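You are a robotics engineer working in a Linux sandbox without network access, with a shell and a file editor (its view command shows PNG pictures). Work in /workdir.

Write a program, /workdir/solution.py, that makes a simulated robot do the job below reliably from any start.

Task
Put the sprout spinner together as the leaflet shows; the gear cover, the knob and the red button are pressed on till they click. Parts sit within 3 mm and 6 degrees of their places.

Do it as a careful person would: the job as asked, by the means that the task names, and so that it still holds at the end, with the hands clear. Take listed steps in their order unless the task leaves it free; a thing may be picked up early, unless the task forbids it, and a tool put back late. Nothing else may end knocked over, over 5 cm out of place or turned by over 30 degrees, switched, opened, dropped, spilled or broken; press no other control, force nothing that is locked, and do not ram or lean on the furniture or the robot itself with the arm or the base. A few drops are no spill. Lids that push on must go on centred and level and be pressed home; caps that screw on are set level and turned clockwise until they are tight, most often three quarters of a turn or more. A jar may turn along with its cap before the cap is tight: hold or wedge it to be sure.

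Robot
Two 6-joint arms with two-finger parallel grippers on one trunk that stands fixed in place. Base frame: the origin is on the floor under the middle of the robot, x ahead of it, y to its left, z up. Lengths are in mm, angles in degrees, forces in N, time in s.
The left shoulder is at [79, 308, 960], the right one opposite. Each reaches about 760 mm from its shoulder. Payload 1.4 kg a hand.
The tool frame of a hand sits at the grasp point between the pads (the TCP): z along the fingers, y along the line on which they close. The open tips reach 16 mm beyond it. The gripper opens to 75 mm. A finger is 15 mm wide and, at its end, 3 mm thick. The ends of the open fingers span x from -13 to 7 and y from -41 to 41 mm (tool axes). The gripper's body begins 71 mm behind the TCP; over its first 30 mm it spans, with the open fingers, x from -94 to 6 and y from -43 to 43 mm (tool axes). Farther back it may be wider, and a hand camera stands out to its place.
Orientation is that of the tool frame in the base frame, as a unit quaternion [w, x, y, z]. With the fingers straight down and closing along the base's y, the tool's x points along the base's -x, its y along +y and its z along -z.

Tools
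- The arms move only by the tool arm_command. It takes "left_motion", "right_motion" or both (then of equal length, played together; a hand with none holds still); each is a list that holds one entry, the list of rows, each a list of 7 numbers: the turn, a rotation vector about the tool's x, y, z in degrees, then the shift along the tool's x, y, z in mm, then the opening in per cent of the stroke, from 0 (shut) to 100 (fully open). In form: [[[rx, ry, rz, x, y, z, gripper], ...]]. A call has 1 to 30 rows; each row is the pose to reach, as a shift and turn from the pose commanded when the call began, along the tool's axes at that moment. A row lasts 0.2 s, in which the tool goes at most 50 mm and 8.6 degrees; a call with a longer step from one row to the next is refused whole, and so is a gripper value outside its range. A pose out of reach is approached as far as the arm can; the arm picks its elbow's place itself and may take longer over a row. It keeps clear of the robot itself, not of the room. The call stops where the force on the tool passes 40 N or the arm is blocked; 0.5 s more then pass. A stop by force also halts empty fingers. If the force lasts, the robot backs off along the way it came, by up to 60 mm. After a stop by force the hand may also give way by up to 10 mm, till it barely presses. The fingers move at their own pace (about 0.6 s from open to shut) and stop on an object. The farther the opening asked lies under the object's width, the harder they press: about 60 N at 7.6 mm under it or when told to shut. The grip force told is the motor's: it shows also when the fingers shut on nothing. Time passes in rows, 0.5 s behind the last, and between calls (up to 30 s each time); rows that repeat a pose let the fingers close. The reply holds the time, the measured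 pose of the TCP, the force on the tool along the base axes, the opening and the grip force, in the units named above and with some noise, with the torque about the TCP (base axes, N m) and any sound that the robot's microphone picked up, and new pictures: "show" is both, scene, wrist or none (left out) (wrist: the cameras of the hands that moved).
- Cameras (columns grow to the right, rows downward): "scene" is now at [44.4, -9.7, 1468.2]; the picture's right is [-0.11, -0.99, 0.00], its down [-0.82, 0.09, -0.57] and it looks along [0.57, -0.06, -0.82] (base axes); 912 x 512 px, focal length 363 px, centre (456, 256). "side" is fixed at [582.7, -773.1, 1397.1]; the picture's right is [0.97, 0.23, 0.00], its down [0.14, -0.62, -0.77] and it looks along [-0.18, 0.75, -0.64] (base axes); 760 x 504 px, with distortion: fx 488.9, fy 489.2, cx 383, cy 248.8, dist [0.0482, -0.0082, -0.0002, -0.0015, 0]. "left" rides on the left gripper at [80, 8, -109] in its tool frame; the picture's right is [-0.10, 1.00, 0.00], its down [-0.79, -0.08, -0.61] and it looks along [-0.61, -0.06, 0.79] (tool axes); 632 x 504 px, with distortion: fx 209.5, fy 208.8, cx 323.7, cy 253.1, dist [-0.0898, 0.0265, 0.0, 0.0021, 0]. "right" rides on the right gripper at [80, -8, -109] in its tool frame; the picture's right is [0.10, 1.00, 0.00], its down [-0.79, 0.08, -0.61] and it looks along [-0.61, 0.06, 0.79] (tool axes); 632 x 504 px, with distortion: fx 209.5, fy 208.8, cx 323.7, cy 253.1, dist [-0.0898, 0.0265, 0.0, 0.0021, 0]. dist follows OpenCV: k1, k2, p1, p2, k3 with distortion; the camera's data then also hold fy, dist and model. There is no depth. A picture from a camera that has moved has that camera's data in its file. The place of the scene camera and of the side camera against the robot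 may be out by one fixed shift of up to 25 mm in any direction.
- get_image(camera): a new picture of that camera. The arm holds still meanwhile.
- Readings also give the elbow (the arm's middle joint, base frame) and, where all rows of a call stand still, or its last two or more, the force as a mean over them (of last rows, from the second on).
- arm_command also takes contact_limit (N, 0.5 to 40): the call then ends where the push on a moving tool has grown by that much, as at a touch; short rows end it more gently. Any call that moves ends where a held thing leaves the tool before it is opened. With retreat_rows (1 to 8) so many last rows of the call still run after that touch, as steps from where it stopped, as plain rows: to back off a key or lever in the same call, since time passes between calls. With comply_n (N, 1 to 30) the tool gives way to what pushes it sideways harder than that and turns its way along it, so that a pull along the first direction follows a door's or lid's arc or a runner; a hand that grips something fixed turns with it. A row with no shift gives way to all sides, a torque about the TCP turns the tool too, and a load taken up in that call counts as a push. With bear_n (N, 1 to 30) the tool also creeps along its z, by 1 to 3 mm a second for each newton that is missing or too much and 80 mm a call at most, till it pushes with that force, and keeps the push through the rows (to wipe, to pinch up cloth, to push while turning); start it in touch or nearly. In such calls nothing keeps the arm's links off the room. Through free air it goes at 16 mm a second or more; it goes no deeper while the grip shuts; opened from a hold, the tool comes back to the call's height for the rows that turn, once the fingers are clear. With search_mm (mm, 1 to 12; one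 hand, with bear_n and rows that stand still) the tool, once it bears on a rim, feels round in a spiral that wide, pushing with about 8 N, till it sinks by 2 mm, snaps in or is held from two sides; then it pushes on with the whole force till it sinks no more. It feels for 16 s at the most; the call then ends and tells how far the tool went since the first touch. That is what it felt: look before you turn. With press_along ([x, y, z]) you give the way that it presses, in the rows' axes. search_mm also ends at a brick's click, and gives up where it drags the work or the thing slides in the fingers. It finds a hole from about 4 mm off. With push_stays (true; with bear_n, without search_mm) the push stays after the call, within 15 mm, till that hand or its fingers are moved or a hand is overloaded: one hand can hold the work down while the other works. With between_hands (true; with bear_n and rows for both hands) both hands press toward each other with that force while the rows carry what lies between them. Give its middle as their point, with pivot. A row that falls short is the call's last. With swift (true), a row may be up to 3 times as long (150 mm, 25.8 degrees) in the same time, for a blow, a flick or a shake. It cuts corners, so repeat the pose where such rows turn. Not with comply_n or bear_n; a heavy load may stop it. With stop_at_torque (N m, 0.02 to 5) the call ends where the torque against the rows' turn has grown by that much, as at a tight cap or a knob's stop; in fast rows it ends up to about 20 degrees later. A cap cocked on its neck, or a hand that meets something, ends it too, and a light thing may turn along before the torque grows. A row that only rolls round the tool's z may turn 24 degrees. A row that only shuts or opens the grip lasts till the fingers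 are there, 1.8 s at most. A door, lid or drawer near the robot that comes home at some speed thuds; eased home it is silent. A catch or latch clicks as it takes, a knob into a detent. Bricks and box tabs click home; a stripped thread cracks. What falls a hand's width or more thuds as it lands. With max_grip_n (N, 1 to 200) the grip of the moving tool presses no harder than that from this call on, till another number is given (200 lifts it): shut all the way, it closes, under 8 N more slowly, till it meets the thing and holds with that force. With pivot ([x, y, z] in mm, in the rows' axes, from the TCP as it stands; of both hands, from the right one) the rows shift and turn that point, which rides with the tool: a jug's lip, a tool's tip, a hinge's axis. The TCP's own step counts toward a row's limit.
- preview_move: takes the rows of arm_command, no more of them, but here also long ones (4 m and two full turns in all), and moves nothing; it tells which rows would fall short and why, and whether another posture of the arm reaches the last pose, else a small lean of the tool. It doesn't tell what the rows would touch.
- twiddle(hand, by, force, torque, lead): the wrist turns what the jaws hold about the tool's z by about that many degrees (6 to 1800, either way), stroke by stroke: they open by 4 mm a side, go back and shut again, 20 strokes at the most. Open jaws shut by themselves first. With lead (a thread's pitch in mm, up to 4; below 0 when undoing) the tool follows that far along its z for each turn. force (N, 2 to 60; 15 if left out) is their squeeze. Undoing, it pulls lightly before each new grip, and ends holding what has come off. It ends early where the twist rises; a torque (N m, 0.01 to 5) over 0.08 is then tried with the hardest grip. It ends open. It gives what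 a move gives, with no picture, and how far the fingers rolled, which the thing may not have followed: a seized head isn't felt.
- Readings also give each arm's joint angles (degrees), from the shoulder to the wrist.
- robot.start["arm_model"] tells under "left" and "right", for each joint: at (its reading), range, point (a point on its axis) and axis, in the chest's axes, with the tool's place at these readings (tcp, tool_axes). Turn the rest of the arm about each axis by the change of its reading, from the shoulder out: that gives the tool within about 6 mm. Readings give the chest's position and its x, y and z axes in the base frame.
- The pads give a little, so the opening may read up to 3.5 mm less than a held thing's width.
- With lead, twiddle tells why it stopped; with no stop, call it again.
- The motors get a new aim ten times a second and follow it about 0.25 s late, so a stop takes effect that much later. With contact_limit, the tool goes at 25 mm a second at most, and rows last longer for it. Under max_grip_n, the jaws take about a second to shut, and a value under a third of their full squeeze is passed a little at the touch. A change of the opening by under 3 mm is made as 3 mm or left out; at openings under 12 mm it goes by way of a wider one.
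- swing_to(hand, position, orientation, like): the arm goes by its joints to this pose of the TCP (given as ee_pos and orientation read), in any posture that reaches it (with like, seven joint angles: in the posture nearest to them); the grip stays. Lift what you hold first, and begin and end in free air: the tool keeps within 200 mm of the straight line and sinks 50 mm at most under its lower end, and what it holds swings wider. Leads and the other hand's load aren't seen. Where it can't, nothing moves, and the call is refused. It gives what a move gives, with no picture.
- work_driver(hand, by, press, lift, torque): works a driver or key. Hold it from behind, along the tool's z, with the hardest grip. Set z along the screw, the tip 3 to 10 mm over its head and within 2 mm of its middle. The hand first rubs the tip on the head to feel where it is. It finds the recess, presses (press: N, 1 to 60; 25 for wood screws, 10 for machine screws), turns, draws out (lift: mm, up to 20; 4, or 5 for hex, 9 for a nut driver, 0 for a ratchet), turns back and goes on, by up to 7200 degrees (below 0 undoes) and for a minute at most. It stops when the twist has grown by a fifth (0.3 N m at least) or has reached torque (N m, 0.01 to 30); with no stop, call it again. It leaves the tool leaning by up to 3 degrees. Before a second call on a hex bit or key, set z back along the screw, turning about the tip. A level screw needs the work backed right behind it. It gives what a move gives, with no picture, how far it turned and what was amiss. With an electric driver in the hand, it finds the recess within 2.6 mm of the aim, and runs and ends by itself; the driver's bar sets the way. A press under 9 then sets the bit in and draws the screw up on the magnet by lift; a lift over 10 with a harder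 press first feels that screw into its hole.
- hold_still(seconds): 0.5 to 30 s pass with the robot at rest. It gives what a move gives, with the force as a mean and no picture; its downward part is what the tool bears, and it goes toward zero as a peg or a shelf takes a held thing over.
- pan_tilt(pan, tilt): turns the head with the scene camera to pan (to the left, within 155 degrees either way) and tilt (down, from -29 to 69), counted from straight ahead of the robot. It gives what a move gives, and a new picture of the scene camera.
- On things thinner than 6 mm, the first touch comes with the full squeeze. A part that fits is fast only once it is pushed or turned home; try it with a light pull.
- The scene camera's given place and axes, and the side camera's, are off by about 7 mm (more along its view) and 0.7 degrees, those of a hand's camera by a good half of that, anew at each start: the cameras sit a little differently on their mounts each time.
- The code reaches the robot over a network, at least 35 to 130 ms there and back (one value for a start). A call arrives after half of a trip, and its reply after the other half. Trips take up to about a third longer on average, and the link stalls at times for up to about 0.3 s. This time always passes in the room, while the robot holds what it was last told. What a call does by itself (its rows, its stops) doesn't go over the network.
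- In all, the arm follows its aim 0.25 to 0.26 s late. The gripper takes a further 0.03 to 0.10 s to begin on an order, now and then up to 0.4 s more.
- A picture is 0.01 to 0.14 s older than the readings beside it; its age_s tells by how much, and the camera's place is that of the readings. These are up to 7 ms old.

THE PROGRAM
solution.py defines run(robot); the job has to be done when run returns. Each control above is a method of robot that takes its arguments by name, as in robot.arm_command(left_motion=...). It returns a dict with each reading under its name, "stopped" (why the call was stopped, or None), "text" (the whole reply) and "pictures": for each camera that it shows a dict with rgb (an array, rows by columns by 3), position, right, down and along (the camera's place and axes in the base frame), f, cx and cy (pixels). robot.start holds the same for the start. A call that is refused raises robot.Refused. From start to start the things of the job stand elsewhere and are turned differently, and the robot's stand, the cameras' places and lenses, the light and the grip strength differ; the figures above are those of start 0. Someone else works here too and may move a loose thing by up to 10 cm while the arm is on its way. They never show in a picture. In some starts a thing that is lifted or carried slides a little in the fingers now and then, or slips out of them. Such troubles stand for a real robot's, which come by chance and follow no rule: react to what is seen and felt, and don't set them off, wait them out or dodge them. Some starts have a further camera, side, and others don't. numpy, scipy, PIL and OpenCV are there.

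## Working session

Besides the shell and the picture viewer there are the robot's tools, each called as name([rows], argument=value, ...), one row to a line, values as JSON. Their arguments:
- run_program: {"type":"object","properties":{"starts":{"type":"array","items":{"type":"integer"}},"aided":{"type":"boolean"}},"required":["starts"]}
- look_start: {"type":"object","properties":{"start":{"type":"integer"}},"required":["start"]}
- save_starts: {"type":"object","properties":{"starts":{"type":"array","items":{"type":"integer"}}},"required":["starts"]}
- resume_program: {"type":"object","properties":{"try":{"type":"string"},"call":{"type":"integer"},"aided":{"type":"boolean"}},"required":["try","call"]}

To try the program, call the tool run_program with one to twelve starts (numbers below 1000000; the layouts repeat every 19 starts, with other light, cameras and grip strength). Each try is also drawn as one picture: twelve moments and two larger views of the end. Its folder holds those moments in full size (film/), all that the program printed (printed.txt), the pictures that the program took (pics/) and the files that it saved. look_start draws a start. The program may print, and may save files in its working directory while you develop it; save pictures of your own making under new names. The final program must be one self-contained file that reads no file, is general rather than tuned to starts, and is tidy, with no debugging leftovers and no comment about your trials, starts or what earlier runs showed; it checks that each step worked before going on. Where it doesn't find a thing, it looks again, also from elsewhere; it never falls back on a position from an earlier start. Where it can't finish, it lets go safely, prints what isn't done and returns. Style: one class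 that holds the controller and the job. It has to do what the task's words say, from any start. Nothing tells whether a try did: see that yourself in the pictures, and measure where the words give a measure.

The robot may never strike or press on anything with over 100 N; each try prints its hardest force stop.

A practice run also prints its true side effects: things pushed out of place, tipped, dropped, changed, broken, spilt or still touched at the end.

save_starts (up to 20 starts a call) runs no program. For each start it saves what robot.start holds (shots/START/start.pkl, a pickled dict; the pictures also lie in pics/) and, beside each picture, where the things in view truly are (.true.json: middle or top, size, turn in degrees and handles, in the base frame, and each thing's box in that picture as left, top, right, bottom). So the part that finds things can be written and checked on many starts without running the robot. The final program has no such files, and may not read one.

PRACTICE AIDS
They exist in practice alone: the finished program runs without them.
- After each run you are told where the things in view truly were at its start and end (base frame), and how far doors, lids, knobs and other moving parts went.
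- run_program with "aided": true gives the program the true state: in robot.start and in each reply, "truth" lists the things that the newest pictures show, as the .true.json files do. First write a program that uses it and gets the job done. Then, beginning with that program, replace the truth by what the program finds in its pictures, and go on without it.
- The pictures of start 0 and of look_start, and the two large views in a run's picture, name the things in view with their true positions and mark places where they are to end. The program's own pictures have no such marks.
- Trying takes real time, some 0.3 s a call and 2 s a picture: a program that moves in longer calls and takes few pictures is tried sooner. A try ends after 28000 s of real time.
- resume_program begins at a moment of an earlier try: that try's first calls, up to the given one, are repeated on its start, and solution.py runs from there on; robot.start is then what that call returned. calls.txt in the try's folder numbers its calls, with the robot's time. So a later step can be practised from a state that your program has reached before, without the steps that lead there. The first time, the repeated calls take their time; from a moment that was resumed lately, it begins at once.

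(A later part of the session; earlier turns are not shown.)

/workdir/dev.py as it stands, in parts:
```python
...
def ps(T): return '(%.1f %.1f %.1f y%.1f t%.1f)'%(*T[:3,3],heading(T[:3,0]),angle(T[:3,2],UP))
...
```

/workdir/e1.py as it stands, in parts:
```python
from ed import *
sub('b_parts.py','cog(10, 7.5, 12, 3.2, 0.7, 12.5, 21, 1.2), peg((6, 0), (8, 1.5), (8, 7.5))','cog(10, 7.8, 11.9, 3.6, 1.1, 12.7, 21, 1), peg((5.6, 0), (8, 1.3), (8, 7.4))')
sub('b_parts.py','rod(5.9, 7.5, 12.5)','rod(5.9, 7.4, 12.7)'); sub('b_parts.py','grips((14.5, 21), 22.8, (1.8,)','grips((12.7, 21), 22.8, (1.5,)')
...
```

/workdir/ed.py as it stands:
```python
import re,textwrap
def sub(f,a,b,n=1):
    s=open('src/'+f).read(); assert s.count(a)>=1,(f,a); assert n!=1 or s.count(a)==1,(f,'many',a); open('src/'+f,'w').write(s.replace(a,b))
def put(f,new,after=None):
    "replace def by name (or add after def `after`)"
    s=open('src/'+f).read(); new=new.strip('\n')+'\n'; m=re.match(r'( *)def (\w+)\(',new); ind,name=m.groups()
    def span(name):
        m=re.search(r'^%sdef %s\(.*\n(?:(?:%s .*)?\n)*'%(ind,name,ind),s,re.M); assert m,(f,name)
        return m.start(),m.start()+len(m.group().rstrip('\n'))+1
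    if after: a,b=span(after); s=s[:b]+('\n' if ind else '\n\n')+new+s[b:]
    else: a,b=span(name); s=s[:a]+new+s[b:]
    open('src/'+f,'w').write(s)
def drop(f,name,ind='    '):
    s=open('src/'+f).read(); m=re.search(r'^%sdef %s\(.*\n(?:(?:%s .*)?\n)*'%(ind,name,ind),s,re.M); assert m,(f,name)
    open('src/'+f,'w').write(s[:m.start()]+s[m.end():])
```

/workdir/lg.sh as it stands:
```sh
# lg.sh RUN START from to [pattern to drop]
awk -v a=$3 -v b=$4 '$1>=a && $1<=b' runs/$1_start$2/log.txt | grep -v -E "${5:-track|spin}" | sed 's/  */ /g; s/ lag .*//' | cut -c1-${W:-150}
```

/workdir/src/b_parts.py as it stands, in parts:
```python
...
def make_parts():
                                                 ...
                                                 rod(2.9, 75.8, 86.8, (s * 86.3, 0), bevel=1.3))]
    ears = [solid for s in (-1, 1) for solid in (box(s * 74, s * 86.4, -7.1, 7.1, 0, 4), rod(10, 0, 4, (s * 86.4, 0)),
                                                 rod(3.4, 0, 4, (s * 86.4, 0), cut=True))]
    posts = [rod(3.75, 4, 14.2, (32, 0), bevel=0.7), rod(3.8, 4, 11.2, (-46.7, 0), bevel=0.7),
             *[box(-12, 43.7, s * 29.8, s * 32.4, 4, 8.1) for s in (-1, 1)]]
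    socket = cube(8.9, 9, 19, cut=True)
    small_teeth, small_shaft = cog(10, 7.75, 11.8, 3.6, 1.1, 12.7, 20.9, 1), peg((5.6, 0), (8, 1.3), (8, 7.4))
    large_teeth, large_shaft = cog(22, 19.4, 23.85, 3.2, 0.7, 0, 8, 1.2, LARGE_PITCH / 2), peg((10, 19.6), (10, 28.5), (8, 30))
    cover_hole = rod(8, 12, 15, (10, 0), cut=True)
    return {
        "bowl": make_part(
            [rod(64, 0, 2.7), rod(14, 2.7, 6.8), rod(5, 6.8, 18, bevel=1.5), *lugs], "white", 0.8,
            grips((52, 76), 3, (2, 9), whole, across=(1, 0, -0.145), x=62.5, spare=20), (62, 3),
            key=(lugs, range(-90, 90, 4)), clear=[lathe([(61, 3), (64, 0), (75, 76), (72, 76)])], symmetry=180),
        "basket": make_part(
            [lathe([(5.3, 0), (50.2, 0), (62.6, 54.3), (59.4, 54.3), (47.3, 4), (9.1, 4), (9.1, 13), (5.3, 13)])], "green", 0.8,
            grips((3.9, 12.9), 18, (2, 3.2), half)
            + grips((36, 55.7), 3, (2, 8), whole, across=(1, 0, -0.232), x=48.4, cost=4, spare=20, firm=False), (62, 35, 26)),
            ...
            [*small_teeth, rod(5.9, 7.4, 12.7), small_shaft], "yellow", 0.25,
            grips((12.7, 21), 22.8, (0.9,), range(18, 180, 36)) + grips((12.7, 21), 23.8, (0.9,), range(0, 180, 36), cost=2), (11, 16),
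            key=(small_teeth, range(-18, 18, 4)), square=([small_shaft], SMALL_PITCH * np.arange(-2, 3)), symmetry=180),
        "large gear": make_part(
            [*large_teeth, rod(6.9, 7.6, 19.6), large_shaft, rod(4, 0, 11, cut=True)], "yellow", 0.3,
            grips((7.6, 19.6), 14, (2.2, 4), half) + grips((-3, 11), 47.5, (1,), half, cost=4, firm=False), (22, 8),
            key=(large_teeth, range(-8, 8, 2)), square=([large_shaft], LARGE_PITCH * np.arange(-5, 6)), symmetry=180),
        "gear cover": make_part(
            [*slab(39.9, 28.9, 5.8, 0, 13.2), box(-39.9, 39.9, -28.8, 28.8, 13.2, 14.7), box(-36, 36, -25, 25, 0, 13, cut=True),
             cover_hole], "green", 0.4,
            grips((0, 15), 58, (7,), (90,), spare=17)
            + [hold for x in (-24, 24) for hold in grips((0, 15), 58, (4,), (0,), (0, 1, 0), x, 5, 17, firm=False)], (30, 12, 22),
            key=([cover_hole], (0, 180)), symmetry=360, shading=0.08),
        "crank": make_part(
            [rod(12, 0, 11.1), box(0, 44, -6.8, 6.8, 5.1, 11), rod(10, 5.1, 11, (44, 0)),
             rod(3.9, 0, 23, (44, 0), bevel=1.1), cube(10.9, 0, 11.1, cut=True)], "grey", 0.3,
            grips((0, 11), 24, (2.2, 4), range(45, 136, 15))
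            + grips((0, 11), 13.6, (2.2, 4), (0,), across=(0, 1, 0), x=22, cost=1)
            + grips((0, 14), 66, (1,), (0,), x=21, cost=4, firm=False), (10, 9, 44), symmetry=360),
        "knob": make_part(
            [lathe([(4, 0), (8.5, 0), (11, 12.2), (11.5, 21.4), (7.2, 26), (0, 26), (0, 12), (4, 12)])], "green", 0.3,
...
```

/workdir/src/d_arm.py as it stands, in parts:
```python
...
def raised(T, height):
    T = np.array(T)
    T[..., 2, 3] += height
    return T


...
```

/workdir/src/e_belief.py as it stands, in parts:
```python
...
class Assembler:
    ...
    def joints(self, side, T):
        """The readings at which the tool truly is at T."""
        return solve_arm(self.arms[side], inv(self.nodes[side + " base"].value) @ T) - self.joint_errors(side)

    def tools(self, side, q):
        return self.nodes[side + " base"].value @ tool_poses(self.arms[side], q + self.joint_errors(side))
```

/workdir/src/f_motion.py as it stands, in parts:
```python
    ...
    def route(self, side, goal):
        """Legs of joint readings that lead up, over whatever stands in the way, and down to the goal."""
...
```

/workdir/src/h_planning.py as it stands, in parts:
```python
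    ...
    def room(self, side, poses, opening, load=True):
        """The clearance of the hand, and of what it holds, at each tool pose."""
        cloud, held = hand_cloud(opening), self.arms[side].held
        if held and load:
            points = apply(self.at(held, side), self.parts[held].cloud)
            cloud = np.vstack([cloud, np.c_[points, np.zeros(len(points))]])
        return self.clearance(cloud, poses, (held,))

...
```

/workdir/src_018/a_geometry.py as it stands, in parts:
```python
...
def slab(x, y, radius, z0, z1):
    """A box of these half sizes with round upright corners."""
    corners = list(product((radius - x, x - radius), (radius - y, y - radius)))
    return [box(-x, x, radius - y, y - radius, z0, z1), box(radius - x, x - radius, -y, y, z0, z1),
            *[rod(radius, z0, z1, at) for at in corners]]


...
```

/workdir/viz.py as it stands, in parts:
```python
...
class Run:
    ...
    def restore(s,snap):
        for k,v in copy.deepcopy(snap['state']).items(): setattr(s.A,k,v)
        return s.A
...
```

View /workdir/v/a.png

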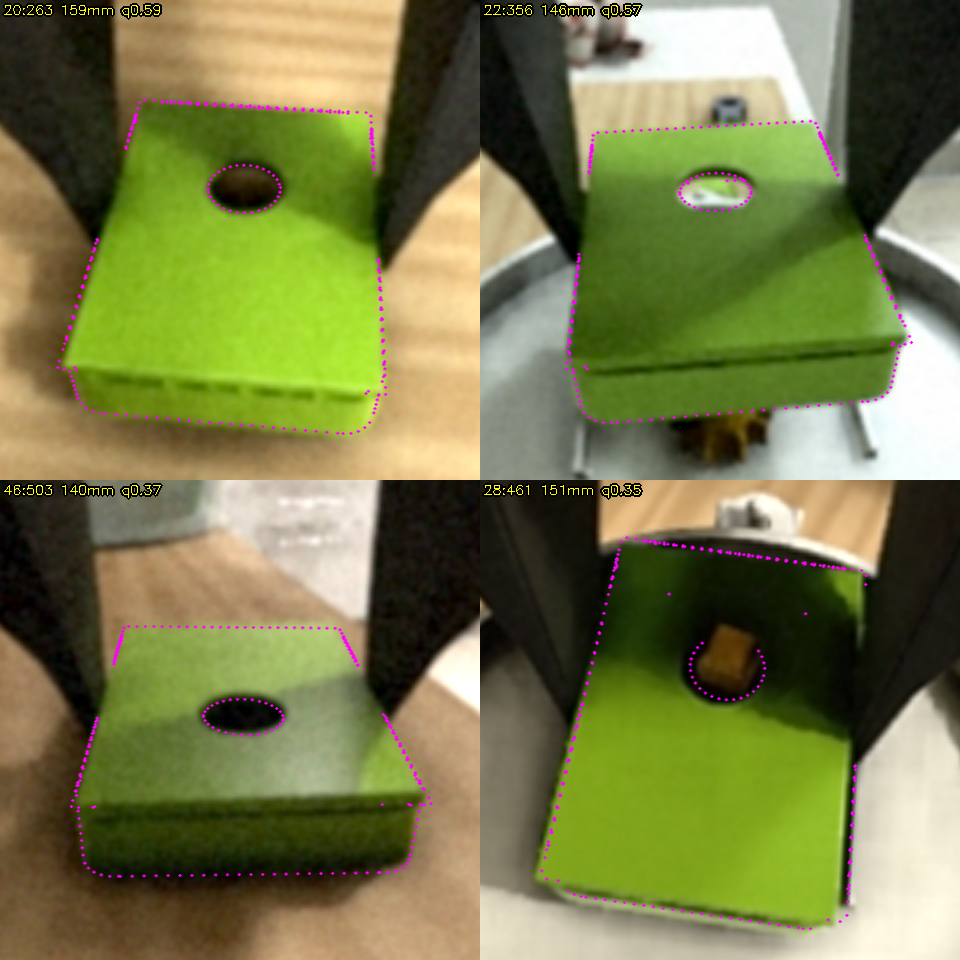

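```bash
cd /workdir; python - <<'E'
from ed import *
sub('b_parts.py','''    cover_hole = rod(8, 12, 15, (10, 0), cut=True)
''','''    cover_hole = [rod(7.7, 12, 16, (10, 0), cut=True), rod(8, 13.2, 14.71, (10, 0), cut=True)]
''')
sub('b_parts.py','''            [*slab(39.9, 28.9, 5.8, 0, 13.2), box(-39.9, 39.9, -28.8, 28.8, 13.2, 14.7), box(-36, 36, -25, 25, 0, 13, cut=True),
             cover_hole], "green", 0.4,''','''            [*slab(39.9, 28.9, 5.8, 0, 13.2), box(-39.9, 39.9, -28.8, 28.8, 13.2, 14.7), box(-36, 36, -25, 25, 0, 13.2, cut=True),
             *cover_hole], "green", 0.4,''')
sub('b_parts.py','key=([cover_hole], (0, 180))','key=(cover_hole, (0, 180))')
E
for s in 28 31 20 23 16; do echo == $s; n=$(grep -m1 "INSERT gear cover" runs/019_start$s/log.txt | awk '{print $1}'); W=135 bash lg.sh 019 $s $n $((n+34)) "track|spin|regain" | head -24; done
```

```text
== 28
253 glide 5.0 went 6.7 over -9.1 F [-1.1 -0.3 -1.9] 
253 load gear cover True [-1.2 0.2 -0.9 -0.3 -0.3 0.2] w 56.8 
253 INSERT gear cover
255 load gear cover True [-1.4 0.3 -0.9 -0.2 -0.5 0.1] w 56.8 (0.7 -0.1 34.8 y-0.2 t0.5)
259 settle 4 miss 0.39 dz 1.4
260 load gear cover True [-1.4 0.2 -1. -0.1 -0.5 0.2] w 56.8 (-0.2 0.6 22.9 y-0.1 t0.3)
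261 glide -9.9 went -6.2 over 3.7 F [1.7 1. 3.5] (-0.4 1.4 16.7 y-0.0 t0.4)
262 glide -5.0 went -0.0 over 8.7 F [2. 0.5 4.2] (-1.2 1.3 16.8 y-0.0 t0.9)
263 load gear cover True [-1.4 0.2 -1. -0. -0.7 0.2] w 56.8 (-1.1 1.3 16.9 y-0.2 t1.1)
264 push 8 False (-2.4 1.6 17.0 y-0.2 t1.7)
265 push 15 False (-2.4 1.7 16.8 y-0.2 t1.8)
266 load gear cover True [-1.4 0.2 -1. 0. -0.3 0.3] w 56.8 (-1.9 2.1 17.0 y-0.4 t1.5)
267 !! None ['the right tool went since the first touch: [-0.1, -0.5, 0.5]']
267 feel 3 (-3.2 3.1 15.9 y-0.6 t7.6) sd [1. 0.9 0.8 0.6 0.5 0.7] [-0.11, -0.64, 8.83] 18s
268 load gear cover True [-1.5 0.2 -1.1 0.1 0.2 0.3] w 56.8 (-3.2 3.4 18.0 y-0.8 t7.5)
269 push 15 False (-4.0 2.8 16.3 y-0.1 t7.6)
270 push 22 False (-4.5 1.8 15.3 y-0.1 t7.6)
271 !! stopped in row 12 (right hand): the arm was blocked; the commanded pose is now the measured one ['stopped in row 12 (right hand)
271 >>> the right arm was stopped: stopped in row 12 (right hand): the arm was blocked; the commanded pose is now the measured one
271 LYING gear cover right cost 3.2 pitch 46/40 yaw -255/42 w 58.0 to (479.5 -322.0 756.5 y-138.3 t0.0) 0.1s
274 load gear cover True [-1.2 0.2 -5.7 0. 15. 0.1] w 56.8 
275 settle 1 miss 0.77 dz 0.6
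276 glide -8.8 went -5.6 over 3.3 F [-0.8 -0.5 2.7] 
277 glide -3.2 went -0.6 over 5.9 F [-0.7 0.1 2.2] 
== 31
252 glide 20.0 went 14.1 over -6.9 F [-0.1 -0.8 -0.7] 
252 load gear cover True [-2.1 0.2 -2.4 -0.2 -0.7 0. ] w 57.0 
252 INSERT gear cover
253 load gear cover True [-2.1 0.2 -2.6 -0.2 -0.6 0.1] w 57.0 (3.4 -4.8 32.4 y-0.9 t0.3)
258 settle 5 miss 0.47 dz 0.4
259 load gear cover True [-2. 0.2 -2.7 -0.1 -0.6 0.1] w 57.0 (-1.3 1.3 21.5 y0.1 t0.1)
265 settle 6 miss 1.33 dz 1.8
266 load gear cover True [-2. 0.2 -2.8 -0.1 -0.6 0.1] w 57.0 (1.0 -0.5 22.9 y-0.3 t0.2)
272 settle 6 miss 1.60 dz 2.1
273 load gear cover True [-2. 0.2 -2.8 -0.1 -0.5 0.1] w 57.0 (0.9 1.5 23.1 y0.1 t0.3)
274 glide -10.1 went -10.0 over 0.1 F [-1.3 -0.2 0.6] (-0.3 0.2 13.1 y0.1 t0.1)
275 glide -5.0 went -3.8 over 1.3 F [-0.5 -0.1 0.8] (0.3 1.3 9.3 y0.1 t0.3)
276 glide -5.0 went -3.8 over 2.5 F [1.3 0.9 3.4] (0.4 1.4 5.5 y0.1 t0.3)
277 glide -5.0 went -0.2 over 7.3 F [1.3 0.2 5.1] (0.6 2.0 5.3 y0.2 t0.3)
278 load gear cover True [-2. 0.1 -2.9 -0.3 -0.3 -0. ] w 57.0 (1.2 1.5 5.8 y0.4 t0.4)
279 push 8 False (2.0 1.3 5.8 y0.5 t1.0)
280 push 15 False (1.9 1.3 5.6 y0.5 t0.8)
281 load gear cover True [-1.9 0.1 -3. -0.2 -0.3 -0. ] w 57.0 (1.7 1.4 5.8 y0.6 t0.8)
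282 !! None ['the right tool went since the first touch: [0.7, -0.3, -4.4]']
282 feel 3 (1.9 4.0 0.1 y-0.6 t7.8) sd [0.9 0.8 0.9 0.6 0.5 0.5] [0.52, 0.29, 8.98] 18s
283 load gear cover True [-1.9 0.3 -2.9 0.6 1.4 0.1] w 57.0 (4.5 2.9 1.7 y-1.4 t6.5)
284 push 15 False (3.5 0.9 0.6 y-2.1 t6.2)
285 push 22 False (3.1 1.1 -0.7 y-2.0 t6.0)
286 !! stopped in row 12 (right hand): the arm was blocked (hand on something outside); the commanded pose is now the measured one ['st
== 20
237 glide 5.0 went 6.0 over -9.1 F [-0.2 -0.3 -1.2] 
237 load gear cover True [-0. 0.1 0.2 0.2 0.2 0.4] w 56.6 
237 INSERT gear cover
239 load gear cover True [-0. -0. 0.4 0.3 0.2 0.4] w 56.6 (1.4 -1.1 27.2 y-0.0 t0.6)
244 settle 5 miss 0.14 dz -0.3
245 >>> the bowl is no longer where it was
245 STACK
248 STACK found (420.6 -57.4 758.9 y-29.8 t0.1)
248 LYING gear cover right cost 1.8 pitch 61/20 yaw -9/0 w 58.0 to (440.6 -298.3 758.0 y179.8 t0.0) 0.1s
249 load gear cover True [-0.1 -0. 0.4 0.2 0.3 0.4] w 56.6 
250 settle 1 miss 1.88 dz 4.0
251 glide -12.3 went -12.0 over 0.3 F [-0.5 0.5 1.2] 
251 descend left -0.5
252 grip 66.6 w 66.7 f 0.0
253 glide 30.8 went 24.3 over -6.7 F [ 0.5 0.1 -1.4] 
253 FIT gear cover
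256 IDENT gear cover 0.87 (440.4 -298.0 757.8 y-0.0 t0.1) 0.6s
256 PLAN gear cover right cost 0.1 pitch 10/10 yaw -0/-30 w 58.0 to (439.8 -68.6 838.9 y-29.6 t0.2) 0.0s
256 TAKE gear cover
259 settle 2 miss 0.96 dz -0.9
261 glide -14.8 went -14.1 over 0.7 F [0.4 1.1 0.3] 
261 descend left -0.1
262 grip 0 w 56.6 f 57.0
262 load gear cover True [-1. 0.4 -0.4 -0.5 0.4 -0.3] w 56.6 
== 23
311 glide 5.0 went 5.9 over -6.7 F [ 0.2 -0.1 -1. ] 
311 load gear cover True [-1. -0.1 -0.3 0.1 -0.6 0.6] w 56.6 
311 INSERT gear cover
313 load gear cover True [-1.1 -0.1 -0.2 0.2 -0.7 0.5] w 56.6 (-0.7 -0.8 32.4 y0.1 t0.2)
316 settle 3 miss 0.47 dz -2.4
317 load gear cover True [-1.1 -0.1 -0.1 0.3 -0.7 0.5] w 56.6 (-0.2 0.2 18.5 y-0.1 t0.2)
318 glide -5.5 went -4.6 over 0.9 F [ 0.5 -0.5 0. ] (-0.6 0.2 13.9 y0.0 t0.2)
319 glide -5.0 went -4.3 over 1.6 F [0.3 0.3 0.2] (-0.8 0.3 9.6 y0.0 t0.2)
320 glide -5.0 went -2.0 over 4.6 F [-0.6 -0.5 0. ] (0.6 -0.4 7.6 y-0.1 t0.3)
321 glide -4.4 went -5.7 over 3.3 F [ 0.7 -0.1 0. ] (0.5 -0.2 2.0 y-0.0 t0.2)
322 glide -5.0 went -2.6 over 5.7 F [ 0.4 -0.6 2.4] (1.3 -0.5 -0.6 y0.0 t0.3)
323 glide -3.3 went -0.2 over 8.8 F [ 1.5 -1.7 4.9] (2.1 -1.0 -0.8 y-0.0 t0.7)
324 load gear cover True [-1.2 0.1 -0.1 0. -0.6 0.5] w 56.6 (2.7 -0.4 -0.5 y0.0 t0.6)
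325 push 8 False (2.8 0.0 -0.5 y0.3 t0.7)
326 push 15 False (2.7 -0.2 -0.6 y0.4 t0.7)
327 load gear cover True [-1.2 0.2 -0.1 -0.1 -0.4 0.3] w 56.6 (2.8 -0.1 -0.5 y0.7 t0.6)
328 !! None ['the left tool went since the first touch: [0.1, 0.0, -0.6]']
328 feel 3 (5.1 -0.9 -2.3 y0.9 t6.9) sd [1. 0.9 1. 0.5 0.5 0.5] [-2.2, 0.95, 8.98] 18s
329 load gear cover True [-0.8 0.1 -0.3 -0.4 4.5 -0.1] w 56.6 (3.8 -0.3 -0.1 y1.3 t2.3)
330 !! None ['heard: snap']
330 push 15 True (3.7 -0.1 -1.7 y1.2 t2.8)
331 load gear cover True [-0.7 0.2 -0.5 -0. 5.9 -0.3] w 56.6 (3.1 -0.0 -1.4 y1.3 t1.8)
331 WORK gear cover 0 True 14 h -1.4
332 glide 5.6 went 0.4 over 3.0 F [-1.9 1.8 5.5] (2.9 -0.0 -1.1 y1.2 t1.3)
== 16
257 glide 19.9 went 15.0 over -6.0 F [ 1.8 0.5 -1.1] 
257 load gear cover True [-0.4 0.1 -1.5 -0.1 -0.2 0.3] w 56.7 
257 INSERT gear cover
259 load gear cover True [-0.5 -0. -1.6 0. -0.2 0.2] w 56.7 (-1.7 -0.3 30.6 y0.8 t0.6)
263 settle 4 miss 0.30 dz 0.7
264 load gear cover True [-0.5 -0.1 -1.6 0.1 -0.3 0.2] w 56.7 (0.1 0.4 21.5 y0.2 t0.3)
265 glide -8.5 went -5.2 over 3.4 F [ 1.5 -1.2 2.2] (0.6 0.8 16.4 y0.3 t0.4)
266 glide -5.0 went -0.4 over 8.0 F [ 1.1 -0.6 3.5] (1.1 0.7 16.0 y0.2 t0.9)
267 load gear cover True [-0.5 -0.1 -1.6 0.2 -0.3 0.2] w 56.7 (1.3 0.9 16.1 y0.1 t0.9)
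268 push 8 False (1.7 1.4 16.1 y0.4 t0.9)
269 push 15 False (2.2 2.0 16.5 y0.4 t0.7)
270 load gear cover True [-0.5 -0. -1.6 0.2 -0.4 0.1] w 56.7 (2.2 1.4 16.2 y0.4 t0.8)
271 !! None ['the left tool went since the first touch: [-0.4, 0.5, -0.8]']
271 feel 3 (3.5 2.3 14.5 y-1.2 t8.4) sd [0.8 0.6 1.1 0.6 0.5 0.5] [0.47, -0.25, 8.71] 18s
272 load gear cover True [-0.7 0.1 -1.6 -0.3 -0.5 0.3] w 56.7 (4.2 2.9 15.9 y-1.3 t9.1)
273 push 15 False (4.0 1.3 15.8 y-0.1 t9.4)
274 push 22 False (3.2 0.4 15.2 y-0.3 t9.1)
275 !! stopped in row 11 (left hand): the arm was blocked; the commanded pose is now the measured one ['stopped in row 11 (left hand): 
275 >>> the left arm was stopped: stopped in row 11 (left hand): the arm was blocked; the commanded pose is now the measured one
275 LYING gear cover left cost 0.1 pitch 28/19 yaw -87/25 w 58.0 to (469.6 147.1 755.2 y24.4 t0.0) 0.1s
278 load gear cover True [-2.6 -0.1 -2.3 0.2 -8.9 0.2] w 56.7 
279 settle 1 miss 1.07 dz 2.3
280 glide -10.6 went -9.1 over 1.4 F [0.6 0.2 0.1] 
281 glide -1.4 went -0.8 over 2.1 F [-0.5 -0.3 1.1] 
```

```bash
cd /workdir; python - <<'E'
import re,glob
for f in sorted(glob.glob('runs/019_start*/log.txt')):
    out=[];steps=''
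    for l in open(f):
        w=l.split()
        if len(w)<2: continue
        if w[1]=='INSERT': steps=''; n0=int(w[0])
        if w[1]=='settle': steps+='s%s'%w[2]
        if w[1]=='swivel': steps+='T'
        if w[1]=='push': steps+='P'
        if w[1]=='feel': steps+='F'
        if w[1]=='WORK': 
            name=' '.join(w[2:-5]); out.append('%s:%s%s'%(name[:5] if name!='gear cover' else 'cover',steps,'' if w[-4]=='True' else '!')); steps=''
    print(f[14:16],' '.join(out))
E
```

```text
13 
16 baske:s6s3s1 plate:s2s5 lid:s4s3 small:s4s6 large:s2s5 cover:s6PP crank:s5s6 knob:s2s6PP butto:s6s5P
20 baske:s2 plate:s3s3 lid:s2s6 small:s6s6 large:s1s6s2 cover:s6s6PPFP crank:s3s6T knob:s5s3s6PP butto:s3P
22 baske:s5 plate:s6s6 lid:s5s6s2 small:s6s6s5 large:s6s6 cover:s5s5PPFPP
23 baske:s4s5s6P plate:s6s3s2 lid:s6s3 small:s3s6T large:s3s2s3 cover:s3PPFP crank:s1s4T knob:s4s1PP butto:s5P
25 baske:s3P plate:s3 lid:s3s1P
28 baske:s6s3P plate:s6s5 lid:s3s5 small:s6s1s1 large:s5s6T
31 baske:s6 plate:s6s6 lid:s6s1P small:s6s3 large:s5s6s2 cover:s6s6PPFPP crank:s2s6s3 knob:s3s1PP butto:s1P
36 baske:s1 plate:s2
37 baske:s5s4s6 plate:s3s2 lid:s6s6s6 small:s3s5s3 large:s5s1
38 baske:s6s6s2 plate:s6s4 lid:s5s2s3P small:s3s6s6 large:s2s6s6
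46 baske:s2s1 plate:s5s5 lid:s4s6s6 small:s4s2s6 large:s1s6s1
```

```bash
cd /workdir; for s in 20 23 31 16; do for p in knob button; do echo == $s $p; awk -v p="INSERT $p" -v q="WORK $p" 'index($0,p){o=""} {o=o $0 "\n"} index($0,q){printf "%s", o; o=""}' runs/019_start$s/log.txt | grep -v -E "track|spin|settle" | sed 's/  */ /g' | tail -9 | sed 's/True \[[^]]*\] w [0-9.]*//' | cut -c1-100 | grep -v "^... glide -5.0 went -[3-9]"; done; done
```

```text
== 20 knob
409 glide -5.0 went -0.4 over 6.9 F [-0.2 0.7 4.1] (0.5 -1.2 -0.0 y-29.8 t0.3)
410 glide -3.0 went -0.2 over 9.7 F [0. 0.5 4.1] (0.5 -2.1 -0.2 y-29.8 t0.6)
411 load knob  (0.6 -1.7 0.1 y-29.6 t0.8)
412 push 8 False (0.8 -2.9 -0.2 y-29.9 t1.5)
413 !! None ['heard: snap']
413 push 15 True (0.6 -3.0 -1.0 y-29.7 t1.3)
414 load knob  (0.7 -2.6 -1.1 y-29.5 t1.5)
414 WORK knob 0 True 9 h -1.1
== 20 button
462 glide -6.0 went -3.8 over 2.2 F [0.1 0. 0.4] (0.4 0.0 5.4 y105.2 t0.2)
464 glide -5.0 went -0.6 over 6.7 F [-0.8 1.9 3.5] (0.8 -0.7 -0.1 y105.1 t0.3)
465 glide -3.0 went -0.3 over 9.4 F [ 0.3 -0.6 5.3] (1.2 -0.6 -0.4 y105.1 t0.6)
466 load button  (1.5 -0.4 -0.0 y105.1 t0.9)
467 !! None ['heard: snap']
467 push 8 True (1.2 -0.2 -1.1 y105.2 t1.0)
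468 load button  (1.5 -0.1 -0.9 y105.2 t1.2)
468 WORK button 0 True 7 h -0.9
== 23 knob
398 glide -3.9 went -2.3 over 6.7 F [0.9 0.6 1.6] (0.5 -1.1 0.9 y-45.0 t0.5)
399 glide -3.0 went -0.4 over 9.3 F [0.9 1. 3.5] (0.1 -1.6 0.4 y-45.0 t0.6)
400 load knob  (0.1 -1.6 0.5 y-45.1 t0.6)
401 push 8 False (-0.3 -1.9 0.2 y-45.1 t0.8)
402 !! None ['heard: snap']
402 push 15 True (0.0 -2.1 -0.6 y-45.0 t0.8)
403 load knob  (0.2 -1.8 -0.6 y-45.3 t0.8)
403 WORK knob 0 True 9 h -0.6
== 23 button
459 glide -9.1 went -6.1 over 3.0 F [0.1 0.2 0.4] (0.4 -0.3 6.2 y120.2 t0.5)
461 glide -5.0 went -0.3 over 6.2 F [ 0.3 -0.6 2.3] (1.7 -0.3 -0.5 y120.2 t0.6)
462 glide -3.0 went -0.1 over 9.1 F [-0.1 -1.1 4.3] (2.1 -0.4 -0.6 y120.3 t0.7)
463 load button  (2.3 -0.5 -0.2 y120.3 t0.9)
464 !! None ['heard: snap']
464 push 8 True (1.7 0.0 -1.3 y120.3 t0.9)
465 load button  (1.8 -0.1 -1.1 y120.3 t1.1)
465 WORK button 0 True 7 h -1.1
== 31 knob
522 glide -5.0 went -0.9 over 6.3 F [0. 0.6 3.1] (0.4 -0.3 -0.7 y165.2 t0.5)
523 glide -3.0 went -0.4 over 9.0 F [0.8 0.4 3.7] (0.3 -0.8 -1.1 y165.1 t0.7)
524 load knob  (-0.3 -0.8 -0.6 y165.0 t0.8)
525 push 8 False (-1.1 -0.9 -0.5 y165.3 t1.0)
526 !! None ['heard: snap']
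526 push 15 True (-1.5 -0.8 -1.3 y165.3 t1.3)
527 load knob  (-1.0 -1.1 -1.4 y165.2 t1.4)
527 WORK knob 0 True 9 h -1.4
== 31 button
549 glide -8.0 went -6.2 over 1.8 F [-0.1 -1. 1.6] (1.2 -1.1 5.0 y59.9 t0.6)
551 glide -5.0 went -1.6 over 5.9 F [0.1 1.5 3.3] (1.2 -0.8 -0.8 y59.9 t0.9)
552 glide -3.1 went -0.4 over 8.6 F [-0.6 0.5 5.7] (1.7 -0.6 -1.2 y60.0 t0.8)
553 load button  (2.3 -0.6 -0.4 y60.0 t1.4)
554 !! None ['heard: snap']
554 push 8 True (1.3 -1.5 -0.9 y59.9 t1.6)
555 load button  (1.7 -0.2 -0.9 y60.0 t1.8)
555 WORK button 0 True 7 h -0.9
== 16 knob
425 glide -5.0 went -0.8 over 6.8 F [0.8 0.3 4.2] (1.5 -0.3 -0.0 y-0.3 t0.7)
426 glide -3.0 went 0.3 over 10.1 F [-0.8 -0.4 4.9] (1.2 -1.3 0.3 y-0.3 t1.0)
427 load knob  (1.1 -0.9 0.4 y-0.1 t1.0)
428 push 8 False (1.4 -1.8 0.4 y0.2 t1.0)
429 !! None ['heard: snap']
429 push 15 True (1.0 -2.0 -0.4 y0.1 t1.0)
430 load knob  (0.5 -1.7 -0.5 y0.3 t1.2)
430 WORK knob 0 True 9 h -0.5
== 16 button
458 load button  (-0.1 -0.1 11.9 y104.9 t0.1)
459 glide -8.7 went -6.4 over 2.3 F [0. 0.6 1. ] (0.4 -0.1 5.5 y104.9 t0.5)
460 glide -5.0 went -1.5 over 5.8 F [-0.5 0.9 2. ] (0.7 -0.3 4.0 y104.9 t0.5)
461 glide -3.2 went -0.1 over 8.9 F [0. 0.8 3.5] (0.7 0.0 3.9 y104.9 t0.5)
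462 load button  (-0.0 0.1 3.9 y105.0 t0.5)
463 !! None ['heard: snap']
463 push 8 True (-0.8 0.5 -2.6 y105.2 t0.3)
464 load button  (-0.9 0.7 -2.5 y105.1 t0.4)
464 WORK button 0 True 6 h -2.5
```

```bash
cd /workdir; W=170 bash lg.sh 019 36 120 166 "spin|regain|track .* board|settle"
```

```text
120 glide 20.4 went 12.2 over -8.8 F [ 0.5 -0.5 -1. ] 
121 glide 5.0 went 4.8 over -9.0 F [ 0.6 0.1 -2.1] 
121 track left plate OK q0.45 c1.00 s0 d[ 0. -0. -0.3 -0.2 -0.1 -0.1] | q0.45 c1.00 s0 d[ 0. -0. -0.4 -0.2 -0.2 -0.1]
121 load plate True [ 0.2 0.2 -0.9 0. -1.1 -0. ] w 20.4 
121 INSERT plate
123 track left gear cover OK q0.49 c1.00 s0 d[ 0.4 -0.4 -0.2 0. -0.2 0.2]
123 track left lid OK q0.70 c1.00 s1 d[-0.6 -0.1 -1. 0.3 -0. 0.3]
123 track left basket OK q0.34 c1.00 s1 d[-0.2 -0.1 1. 0.1 0. 0.1]
123 track left bowl OK q0.51 c1.00 s1 d[-0. 0. 0.4 0.1 -0.1 0.2]
123 track left plate OK q0.42 c1.00 s7 d[-0.2 0.4 0.5 0.6 -0. -0. ] | q0.45 c1.00 s12 d[-0.2 0.6 0.4 0.8 -0. -0.1]
123 load plate True [ 0. 0.1 -0.9 -0. -0.8 -0. ] w 20.4 (-1.7 -2.8 21.1 y-0.1 t1.0)
126 track left gear cover OK q0.39 c1.00 s1 d[ 0.8 -0.6 -0.1 -0.1 -0.1 -0. ]
126 track left lid OK q0.67 c1.00 s1 d[ 0.2 -0.3 -2. 0. -0.1 0.2]
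126 track left basket OK q0.24 c1.00 s0 d[ 0.1 0.1 -0.4 0.1 -0.1 0.1]
126 track left bowl OK q0.43 c1.00 s1 d[ 0. -0. 0.1 -0.1 -0.1 0.1]
126 track left plate OK q0.45 c1.00 s2 d[-0.1 -0.2 -0.4 -0.3 -0.1 -0.1] | q0.45 c1.00 s3 d[-0.1 -0.2 -0.2 -0.5 -0. -0.2]
126 load plate True [ 0.1 0. -0.9 0.1 -0.9 -0. ] w 20.4 (-0.1 -0.0 10.7 y-0.2 t0.1)
127 glide -8.7 went -6.6 over 2.2 F [ 0.8 -0.4 0.2] (0.7 -0.4 4.2 y-0.0 t0.3)
128 glide -5.0 went -4.4 over 2.8 F [-0.8 0.4 -0.4] (1.0 0.4 -0.2 y-0.0 t0.3)
129 glide -5.0 went -0.8 over 7.0 F [ 1.6 -1.5 1.7] (1.8 0.3 -1.0 y-0.1 t0.4)
130 glide -3.0 went -0.3 over 9.7 F [0.4 0.6 2.8] (1.8 0.5 -1.3 y-0.0 t0.6)
131 track left gear cover OK q0.23 c0.83 s0 d[-0.1 0.1 -0. 0.1 0. -0. ]
131 track left lid OK q0.68 c1.00 s1 d[-0.3 -0.3 1.3 -0.1 0.2 0.2]
131 track left basket OK q0.14 c1.00 s2 d[-0.3 -0.3 -0.5 -0.3 0.1 0.1]
131 track left bowl OK q0.48 c1.00 s3 d[ 0.4 0.1 0.7 0.2 -0. -0. ]
131 track left plate OK q0.62 c1.00 s3 d[-0.1 0.4 0.3 0.9 -0.3 -0. ] | q0.63 c1.00 s4 d[-0.1 0.4 0.3 0.9 -0.4 0. ]
131 load plate True [-0.1 -0. -1. 0.2 -0.1 0.1] w 20.4 (2.4 0.4 -0.6 y-0.2 t0.2)
131 WORK plate 0 True 5 h -0.6
132 glide 7.2 went 0.5 over 3.0 F [-0.9 0.6 -0.2] (2.0 -0.1 -0.2 y-0.2 t0.3)
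133 grip 29.4 w 29.4 f 0.0
134 glide 33.9 went 27.7 over -3.3 F [ 1.5 -1.6 0.2] 
135 track left gear cover NO -
135 track left lid OK q0.59 c1.00 s1 d[-0.3 0.4 -1. -0. -0.1 0.1]
135 track left basket NO q0.09 c1.00 s4 d[-0.6 -0. -0.4 -0.3 0.2 0.3]
135 track left bowl OK q0.56 c1.00 s1 d[ 0. -0.2 0.1 0.2 -0.1 -0.1]
135 track left plate OK q0.68 c1.00 s12 d[-0.2 0.7 1.6 0.2 -0.3 -0. ] | q0.68 c1.00 s13 d[-0.2 0.7 1.6 0.2 -0.5 0. ]
135 SEATED plate True (0.6 -0.0 0.3 y-0.4 t0.1) bowl (480.4 -0.8 755.0 y-45.5 t0.1)
135 TRUE {'name': 'large gear', 'centre': [484.0, -230.0, 771.0], 'size': [47.0, 48.0, 30.0], 'yaw': 9.0, 'tilt': 0, 'foot_top_z': [756.0, 786.0]}
135 TRUE {'name': 'drive plate', 'centre': [482.0, 1.0, 820.0], 'size': [126.0, 126.0, 19.0], 'yaw': 132.0, 'tilt': 0, 'foot_top_z': [811.0, 830.0]}
135 FIT lid
137 track right bowl NO -
137 track right gear cover NO -
138 track right bowl OK q0.40 c1.00 s1 d[ 0.9 0.4 -0.4 -0.1 0.2 0.1]
138 track right gear cover NO -
138 IDENT lid 0.93 (626.8 -219.1 753.9 y-90.2 t0.1) 2.5s
139 track right bowl OK q0.46 c1.00 s0 d[-0.3 -0.3 -0. 0. 0. -0. ]
139 track right lid NO -
139 track right plate OK q0.62 c1.00 s8 d[ 0.1 -1. 1. 0.1 -0.6 0.4]
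140 track right bowl OK q0.43 c1.00 s1 d[ 0.6 -0.3 0.2 0. 0. 0. ]
140 track right gear cover OK q0.46 c0.91 s0 d[ 0.4 -0. 0.7 0.1 -0.2 0. ]
140 track right plate OK q0.62 c1.00 s4 d[-0.8 -0.2 0.3 0.1 -0.2 -0. ]
140 square plate [-3 0 3 -6] [0.38 0.38 0.38 0.37] (480.9 -1.3 810.1 y-50.0 t0.2)
140 PLAN lid right cost 0.4 pitch 20/20 yaw 75/-241 w 3.0 to (480.2 -0.6 831.1 y-45.5 t0.1) 0.2s
140 TAKE lid
141 !! None ['heard: thud, thud']
141 track right bowl NO -
141 track right gear cover NO -
141 track right lid OK q0.75 c1.00 s4 d[-0.7 1.2 -0.6 -0.1 0.1 -0.1] | q0.75 c1.00 s4 d[-0.7 1.2 -0.6 -0.1 0.1 -0.1]
143 track right lid OK q0.76 c1.00 s2 d[-0. 0.1 -1.4 -0.1 -0.1 0. ]
144 glide -14.7 went -13.7 over 1.0 F [-0.3 0.1 0.9] 
144 descend left 0.2
145 grip 0 w 1.1 f 52.1
145 track right lid OK q0.75 c1.00 s26 d[ 0.1 2. 2.9 -0.4 2.7 -1.7] | q0.75 c1.00 s27 d[ 0.1 2.1 3. -0.4 2.7 -1.8]
145 load lid True [-2.7 0.3 0.8 -0.9 -0.4 -2.8] w 1.1 
146 glide 21.9 went 10.3 over -10.7 F [ 2.6 0.2 -1. ] 
147 glide 5.0 went 1.3 over -14.3 F [-0.1 -0.2 -1.7] 
148 glide 5.0 went 8.8 over -10.6 F [ 0.6 -0.6 -2.1] 
148 track right lid OK q0.70 c1.00 s7 d[ 0.3 -0.7 0.6 -0. 0.5 0.6] | q0.70 c1.00 s8 d[ 0.3 -0.8 0.6 0. 0.5 0.6]
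148 load lid True [-2.5 0.5 1.3 -1.5 -0.4 -2.6] w 1.1 
148 INSERT lid
149 track right gear cover NO -
149 track right plate OK q0.25 c1.00 s2 d[-0.7 0.7 0.9 0.1 0.1 -0. ]
149 track right basket NO q0.00 c1.00 s0 d[ 0. 0. 0. -0. -0. 0.]
149 track right bowl NO q0.02 c1.00 s0 d[-0. -0. 0.2 0. -0. -0. ]
149 track right lid OK q0.58 c1.00 s2 d[ 0. -0.4 0.4 0. -0. 0. ] | q0.57 c1.00 s3 d[ 0. -0.5 0.4 0.1 0. 0. ]
149 load lid True [-2.5 0.5 1.5 -1.5 -0.4 -2.6] w 1.1 (2.7 -5.6 18.2 y-0.9 t1.5)
153 track right gear cover NO -
153 track right plate NO q0.01 c1.00 s0 d[-0.1 0.1 0.2 0. 0. 0. ]
153 track right basket NO q0.01 c1.00 s0 d[-0.1 0.1 0.1 0. 0. 0. ]
153 track right bowl NO q0.00 c1.00 s0 d[-0. 0. 0. 0. 0. -0.]
153 >>> the bowl is no longer where it was
153 STACK
155 track left gear cover OK q0.32 c0.94 s0 d[-0.3 -0.2 0.2 0.1 -0.1 0. ]
156 track left gear cover NO -
156 track left plate NO q0.03 c1.00 s0 d[-1.3 -0.9 -2.4 -0. -0. -0. ]
156 track left plate NO q0.04 c1.00 s1 d[-0.5 2.7 4.6 -0. -0. 0. ]
158 spot plate None
159 track left gear cover OK q0.55 c0.99 s2 d[-0.4 0.3 -2. 0.2 -0. 0.1]
159 track left bowl NO q0.05 c1.00 s1 d[-0.1 -4.1 -2.5 -0. -0.4 0.7]
159 spot plate [400. 191. 820.]
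160 track left gear cover NO -
161 track left gear cover OK q0.63 c1.00 s1 d[ 0.2 0.2 0.6 0.3 -0.3 0.3]
161 track left plate NO q0.07 c1.00 s0 d[-0.7 2.1 3.6 0. 0. -0. ]
161 track left plate NO q0.06 c1.00 s1 d[ 0.1 -3.7 -5.8 -0. -0.1 0.1]
163 track right bowl NO q0.05 c1.00 s1 d[-1.7 -3.3 -1.8 0. 0. 0.2]
163 track right gear cover OK q0.78 c0.92 s1 d[ 3.6 1.1 2.5 -0.6 0.2 0.2]
163 spot plate [ 740. -214. 820.]
164 >>> a place is out of sight
164 LYING lid right cost 0.1 pitch 61/20 yaw -10/84 w 3.0 to (482.9 38.4 754.4 y-78.3 t0.0) 0.1s
165 track right gear cover OK q0.50 c0.88 s1 d[ 0.3 0.8 0.4 0. -0. -0.4]
165 track right bowl NO -
165 track right lid OK q0.66 c1.00 s1 d[ 0. -0.2 0.2 0.1 0. 0. ] | q0.66 c1.00 s2 d[-0. -0.3 0.2 0.1 -0. 0. ]
165 load lid True [-2.5 0.5 1.6 -1.5 -0.4 -2.6] w 1.1 
```

```bash
cd /workdir; cat > t36.py <<'E'
from viz import *
r=Run('runs/019_start36'); sn=[x for x in r.S if x['tag']=='take' and x['n']==140][0]; A=r.restore(sn); p=sn['plan']; side=p.side
print('bowl',ps(A.at('bowl')),'tool',ps(A.at(side)),A.arms[side].q/DEG, 'aim',A.arms[side].aim/DEG)
goal=raised(A.at('lid')@p.hold['tool'],26); print('goal',ps(goal),A.joints(side,goal)/DEG)
A.arms[side].opening=p.hold['opening']
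for leg in A.route(side,goal):
    T=A.tools(side,leg); print('leg',ps(T[0]),ps(T[-1]),A.room(side,T,75).round(0))
k,kw,o=r.R[141]; print(k,o['text'][:600]); print(np.array(kw['right_motion'][0]).round(1))
E
python t36.py; ls runs/019_start36/film | head -20
```

```text
bowl (480.3 -0.5 755.1 y-45.5 t0.1) tool (558.1 51.7 831.8 y-150.7 t146.0) [36.13 64.08 29.53 50.7   3.17  5.03] aim [36.05 64.1  30.13 50.23  3.24  5.34]
goal (554.5 -202.2 804.2 y-105.3 t160.1) [  9.7   55.21  48.36  65.95 -18.74 -64.5 ]
leg (559.3 50.6 832.7 y-151.4 t145.6) (467.2 -17.9 862.2 y-150.3 t170.8) [14. 23. 20. -1. -2. -3. -3. -2. -1. -1. 11. 23.]
leg (467.2 -17.9 862.2 y-150.3 t170.8) (509.1 -210.3 891.5 y-108.9 t161.5) [ 23.  21.  19.  20.  21.  23.  28.  31.  29.  28.  56.  56.  56.  56.  56.  56.  56.  56.  56.  56.  56. 106. 107. 108. 108. 109. 110. 110. 111. 112.]
leg (509.1 -210.3 891.5 y-108.9 t161.5) (554.5 -202.2 804.2 y-105.3 t160.1) [112.  98.  84.  70. 108. 139. 128. 109.  90.  71.  51.  25.]
arm_command t: 414.4
left_ee_pos: [402.5, 369.0, 1114.7]
left_orientation: [0.501, -0.032, 0.862, 0.068]
left_wrist_force: [0.8, -0.5, 0.8]
left_mean force: [0.79, -0.21, 0.66]
left_torque: [0.01, 0.03, 0.01]
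left_gripper_width: 75.0
left_gripper_force: 0.1
left_joint angles: [-11.2, -22.8, 0.0, 111.2, 30.9, 88.9, -6.3]
left_elbow: [-20.9, 283.8, 1203.0]
right_ee_pos: [558.0, -198.1, 808.6]
right_orientation: [0.154, -0.606, 0.773, 0.103]
right_wrist_force: [0.7, 0.2, 0.6]
right_mean force: [1.88, 0.11, 1.2]
right_torque: [-0.01, 0.01, -0.01]
right_gripper_width: 18.9
right_gripper_force: 0.1
right_joint 
[[   0.     0.     0.     0.     0.     0.    25.3]
 [   0.    -0.    -0.    -6.4    0.    -8.8   25.3]
 [   0.3    3.4   -0.2    1.5   -1.5  -20.1   25.3]
 [   0.9   10.2   -0.6   33.8   -4.5  -17.3   25.3]
 [   1.5   16.7   -0.9   65.9   -7.3  -13.3   25.3]
 [   2.2   23.4   -1.3   98.7  -10.3  -11.3   25.3]
 [   2.4   26.3   -1.5  104.2  -11.8  -27.6   25.3]
 [   2.4   26.3   -1.5   90.6  -12.5  -57.3   25.3]
 [   2.4   26.3   -1.5   82.6  -13.   -77.5   25.3]
 [   2.4   26.3   -1.5   79.   -13.3  -87.8   25.3]
 [   1.2   27.    -3.3   79.9  -23.5  -90.2   25.3]
 [  -1.4   28.3   -6.9   82.   -43.7  -95.2   25.3]
 [  -5.8   29.7  -12.2   85.6  -73.4 -103.    25.3]
 [ -10.4   30.3  -17.4   89.7 -102.1 -111.3   25.3]
 [ -15.2   30.   -22.4   94.2 -129.7 -119.7   25.3]
 [ -20.1   28.8  -27.3   99.  -156.  -128.4   25.3]
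 [ -24.8   26.7  -32.1  104.1 -180.7 -137.3   25.3]
 [ -27.8   24.7  -35.2  107.5 -196.2 -143.3   25.3]
 [ -28.8   23.4  -36.8  107.9 -203.9 -145.    25.3]
 [ -29.7   24.5  -36.3  115.9 -203.3 -137.    25.3]
 [ -31.5   26.6  -35.3  132.3 -201.9 -121.7   25.3]
 [ -29.6   24.3  -36.4  116.6 -204.1 -132.4   25.3]
 [ -25.6   19.4  -38.6   89.4 -210.5 -139.2   25.3]
 [ -21.2   14.2  -41.    65.7 -218.4 -134.8   25.3]
 [ -20.6   13.5  -41.3   81.8 -219.9 -106.3   25.3]
 [ -20.6   13.5  -41.3  101.5 -220.2  -78.7   25.3]
 [ -20.6   13.5  -41.3  114.6 -220.4  -60.4   25.3]
 [ -20.6   13.5  -41.3  121.2 -220.4  -51.3   25.3]
 [ -20.6   13.5  -41.3  121.2 -220.4  -51.3   25.3]
 [ -20.6   13.5  -41.3  121.2 -220.4  -51.3   25.3]]
00_0s.png
01_42s.png
02_78s.png
03_119s.png
04_152s.png
05_215s.png
06_268s.png
07_375s.png
08_461s.png
09_637s.png
10_749s.png
11_856s.png
```

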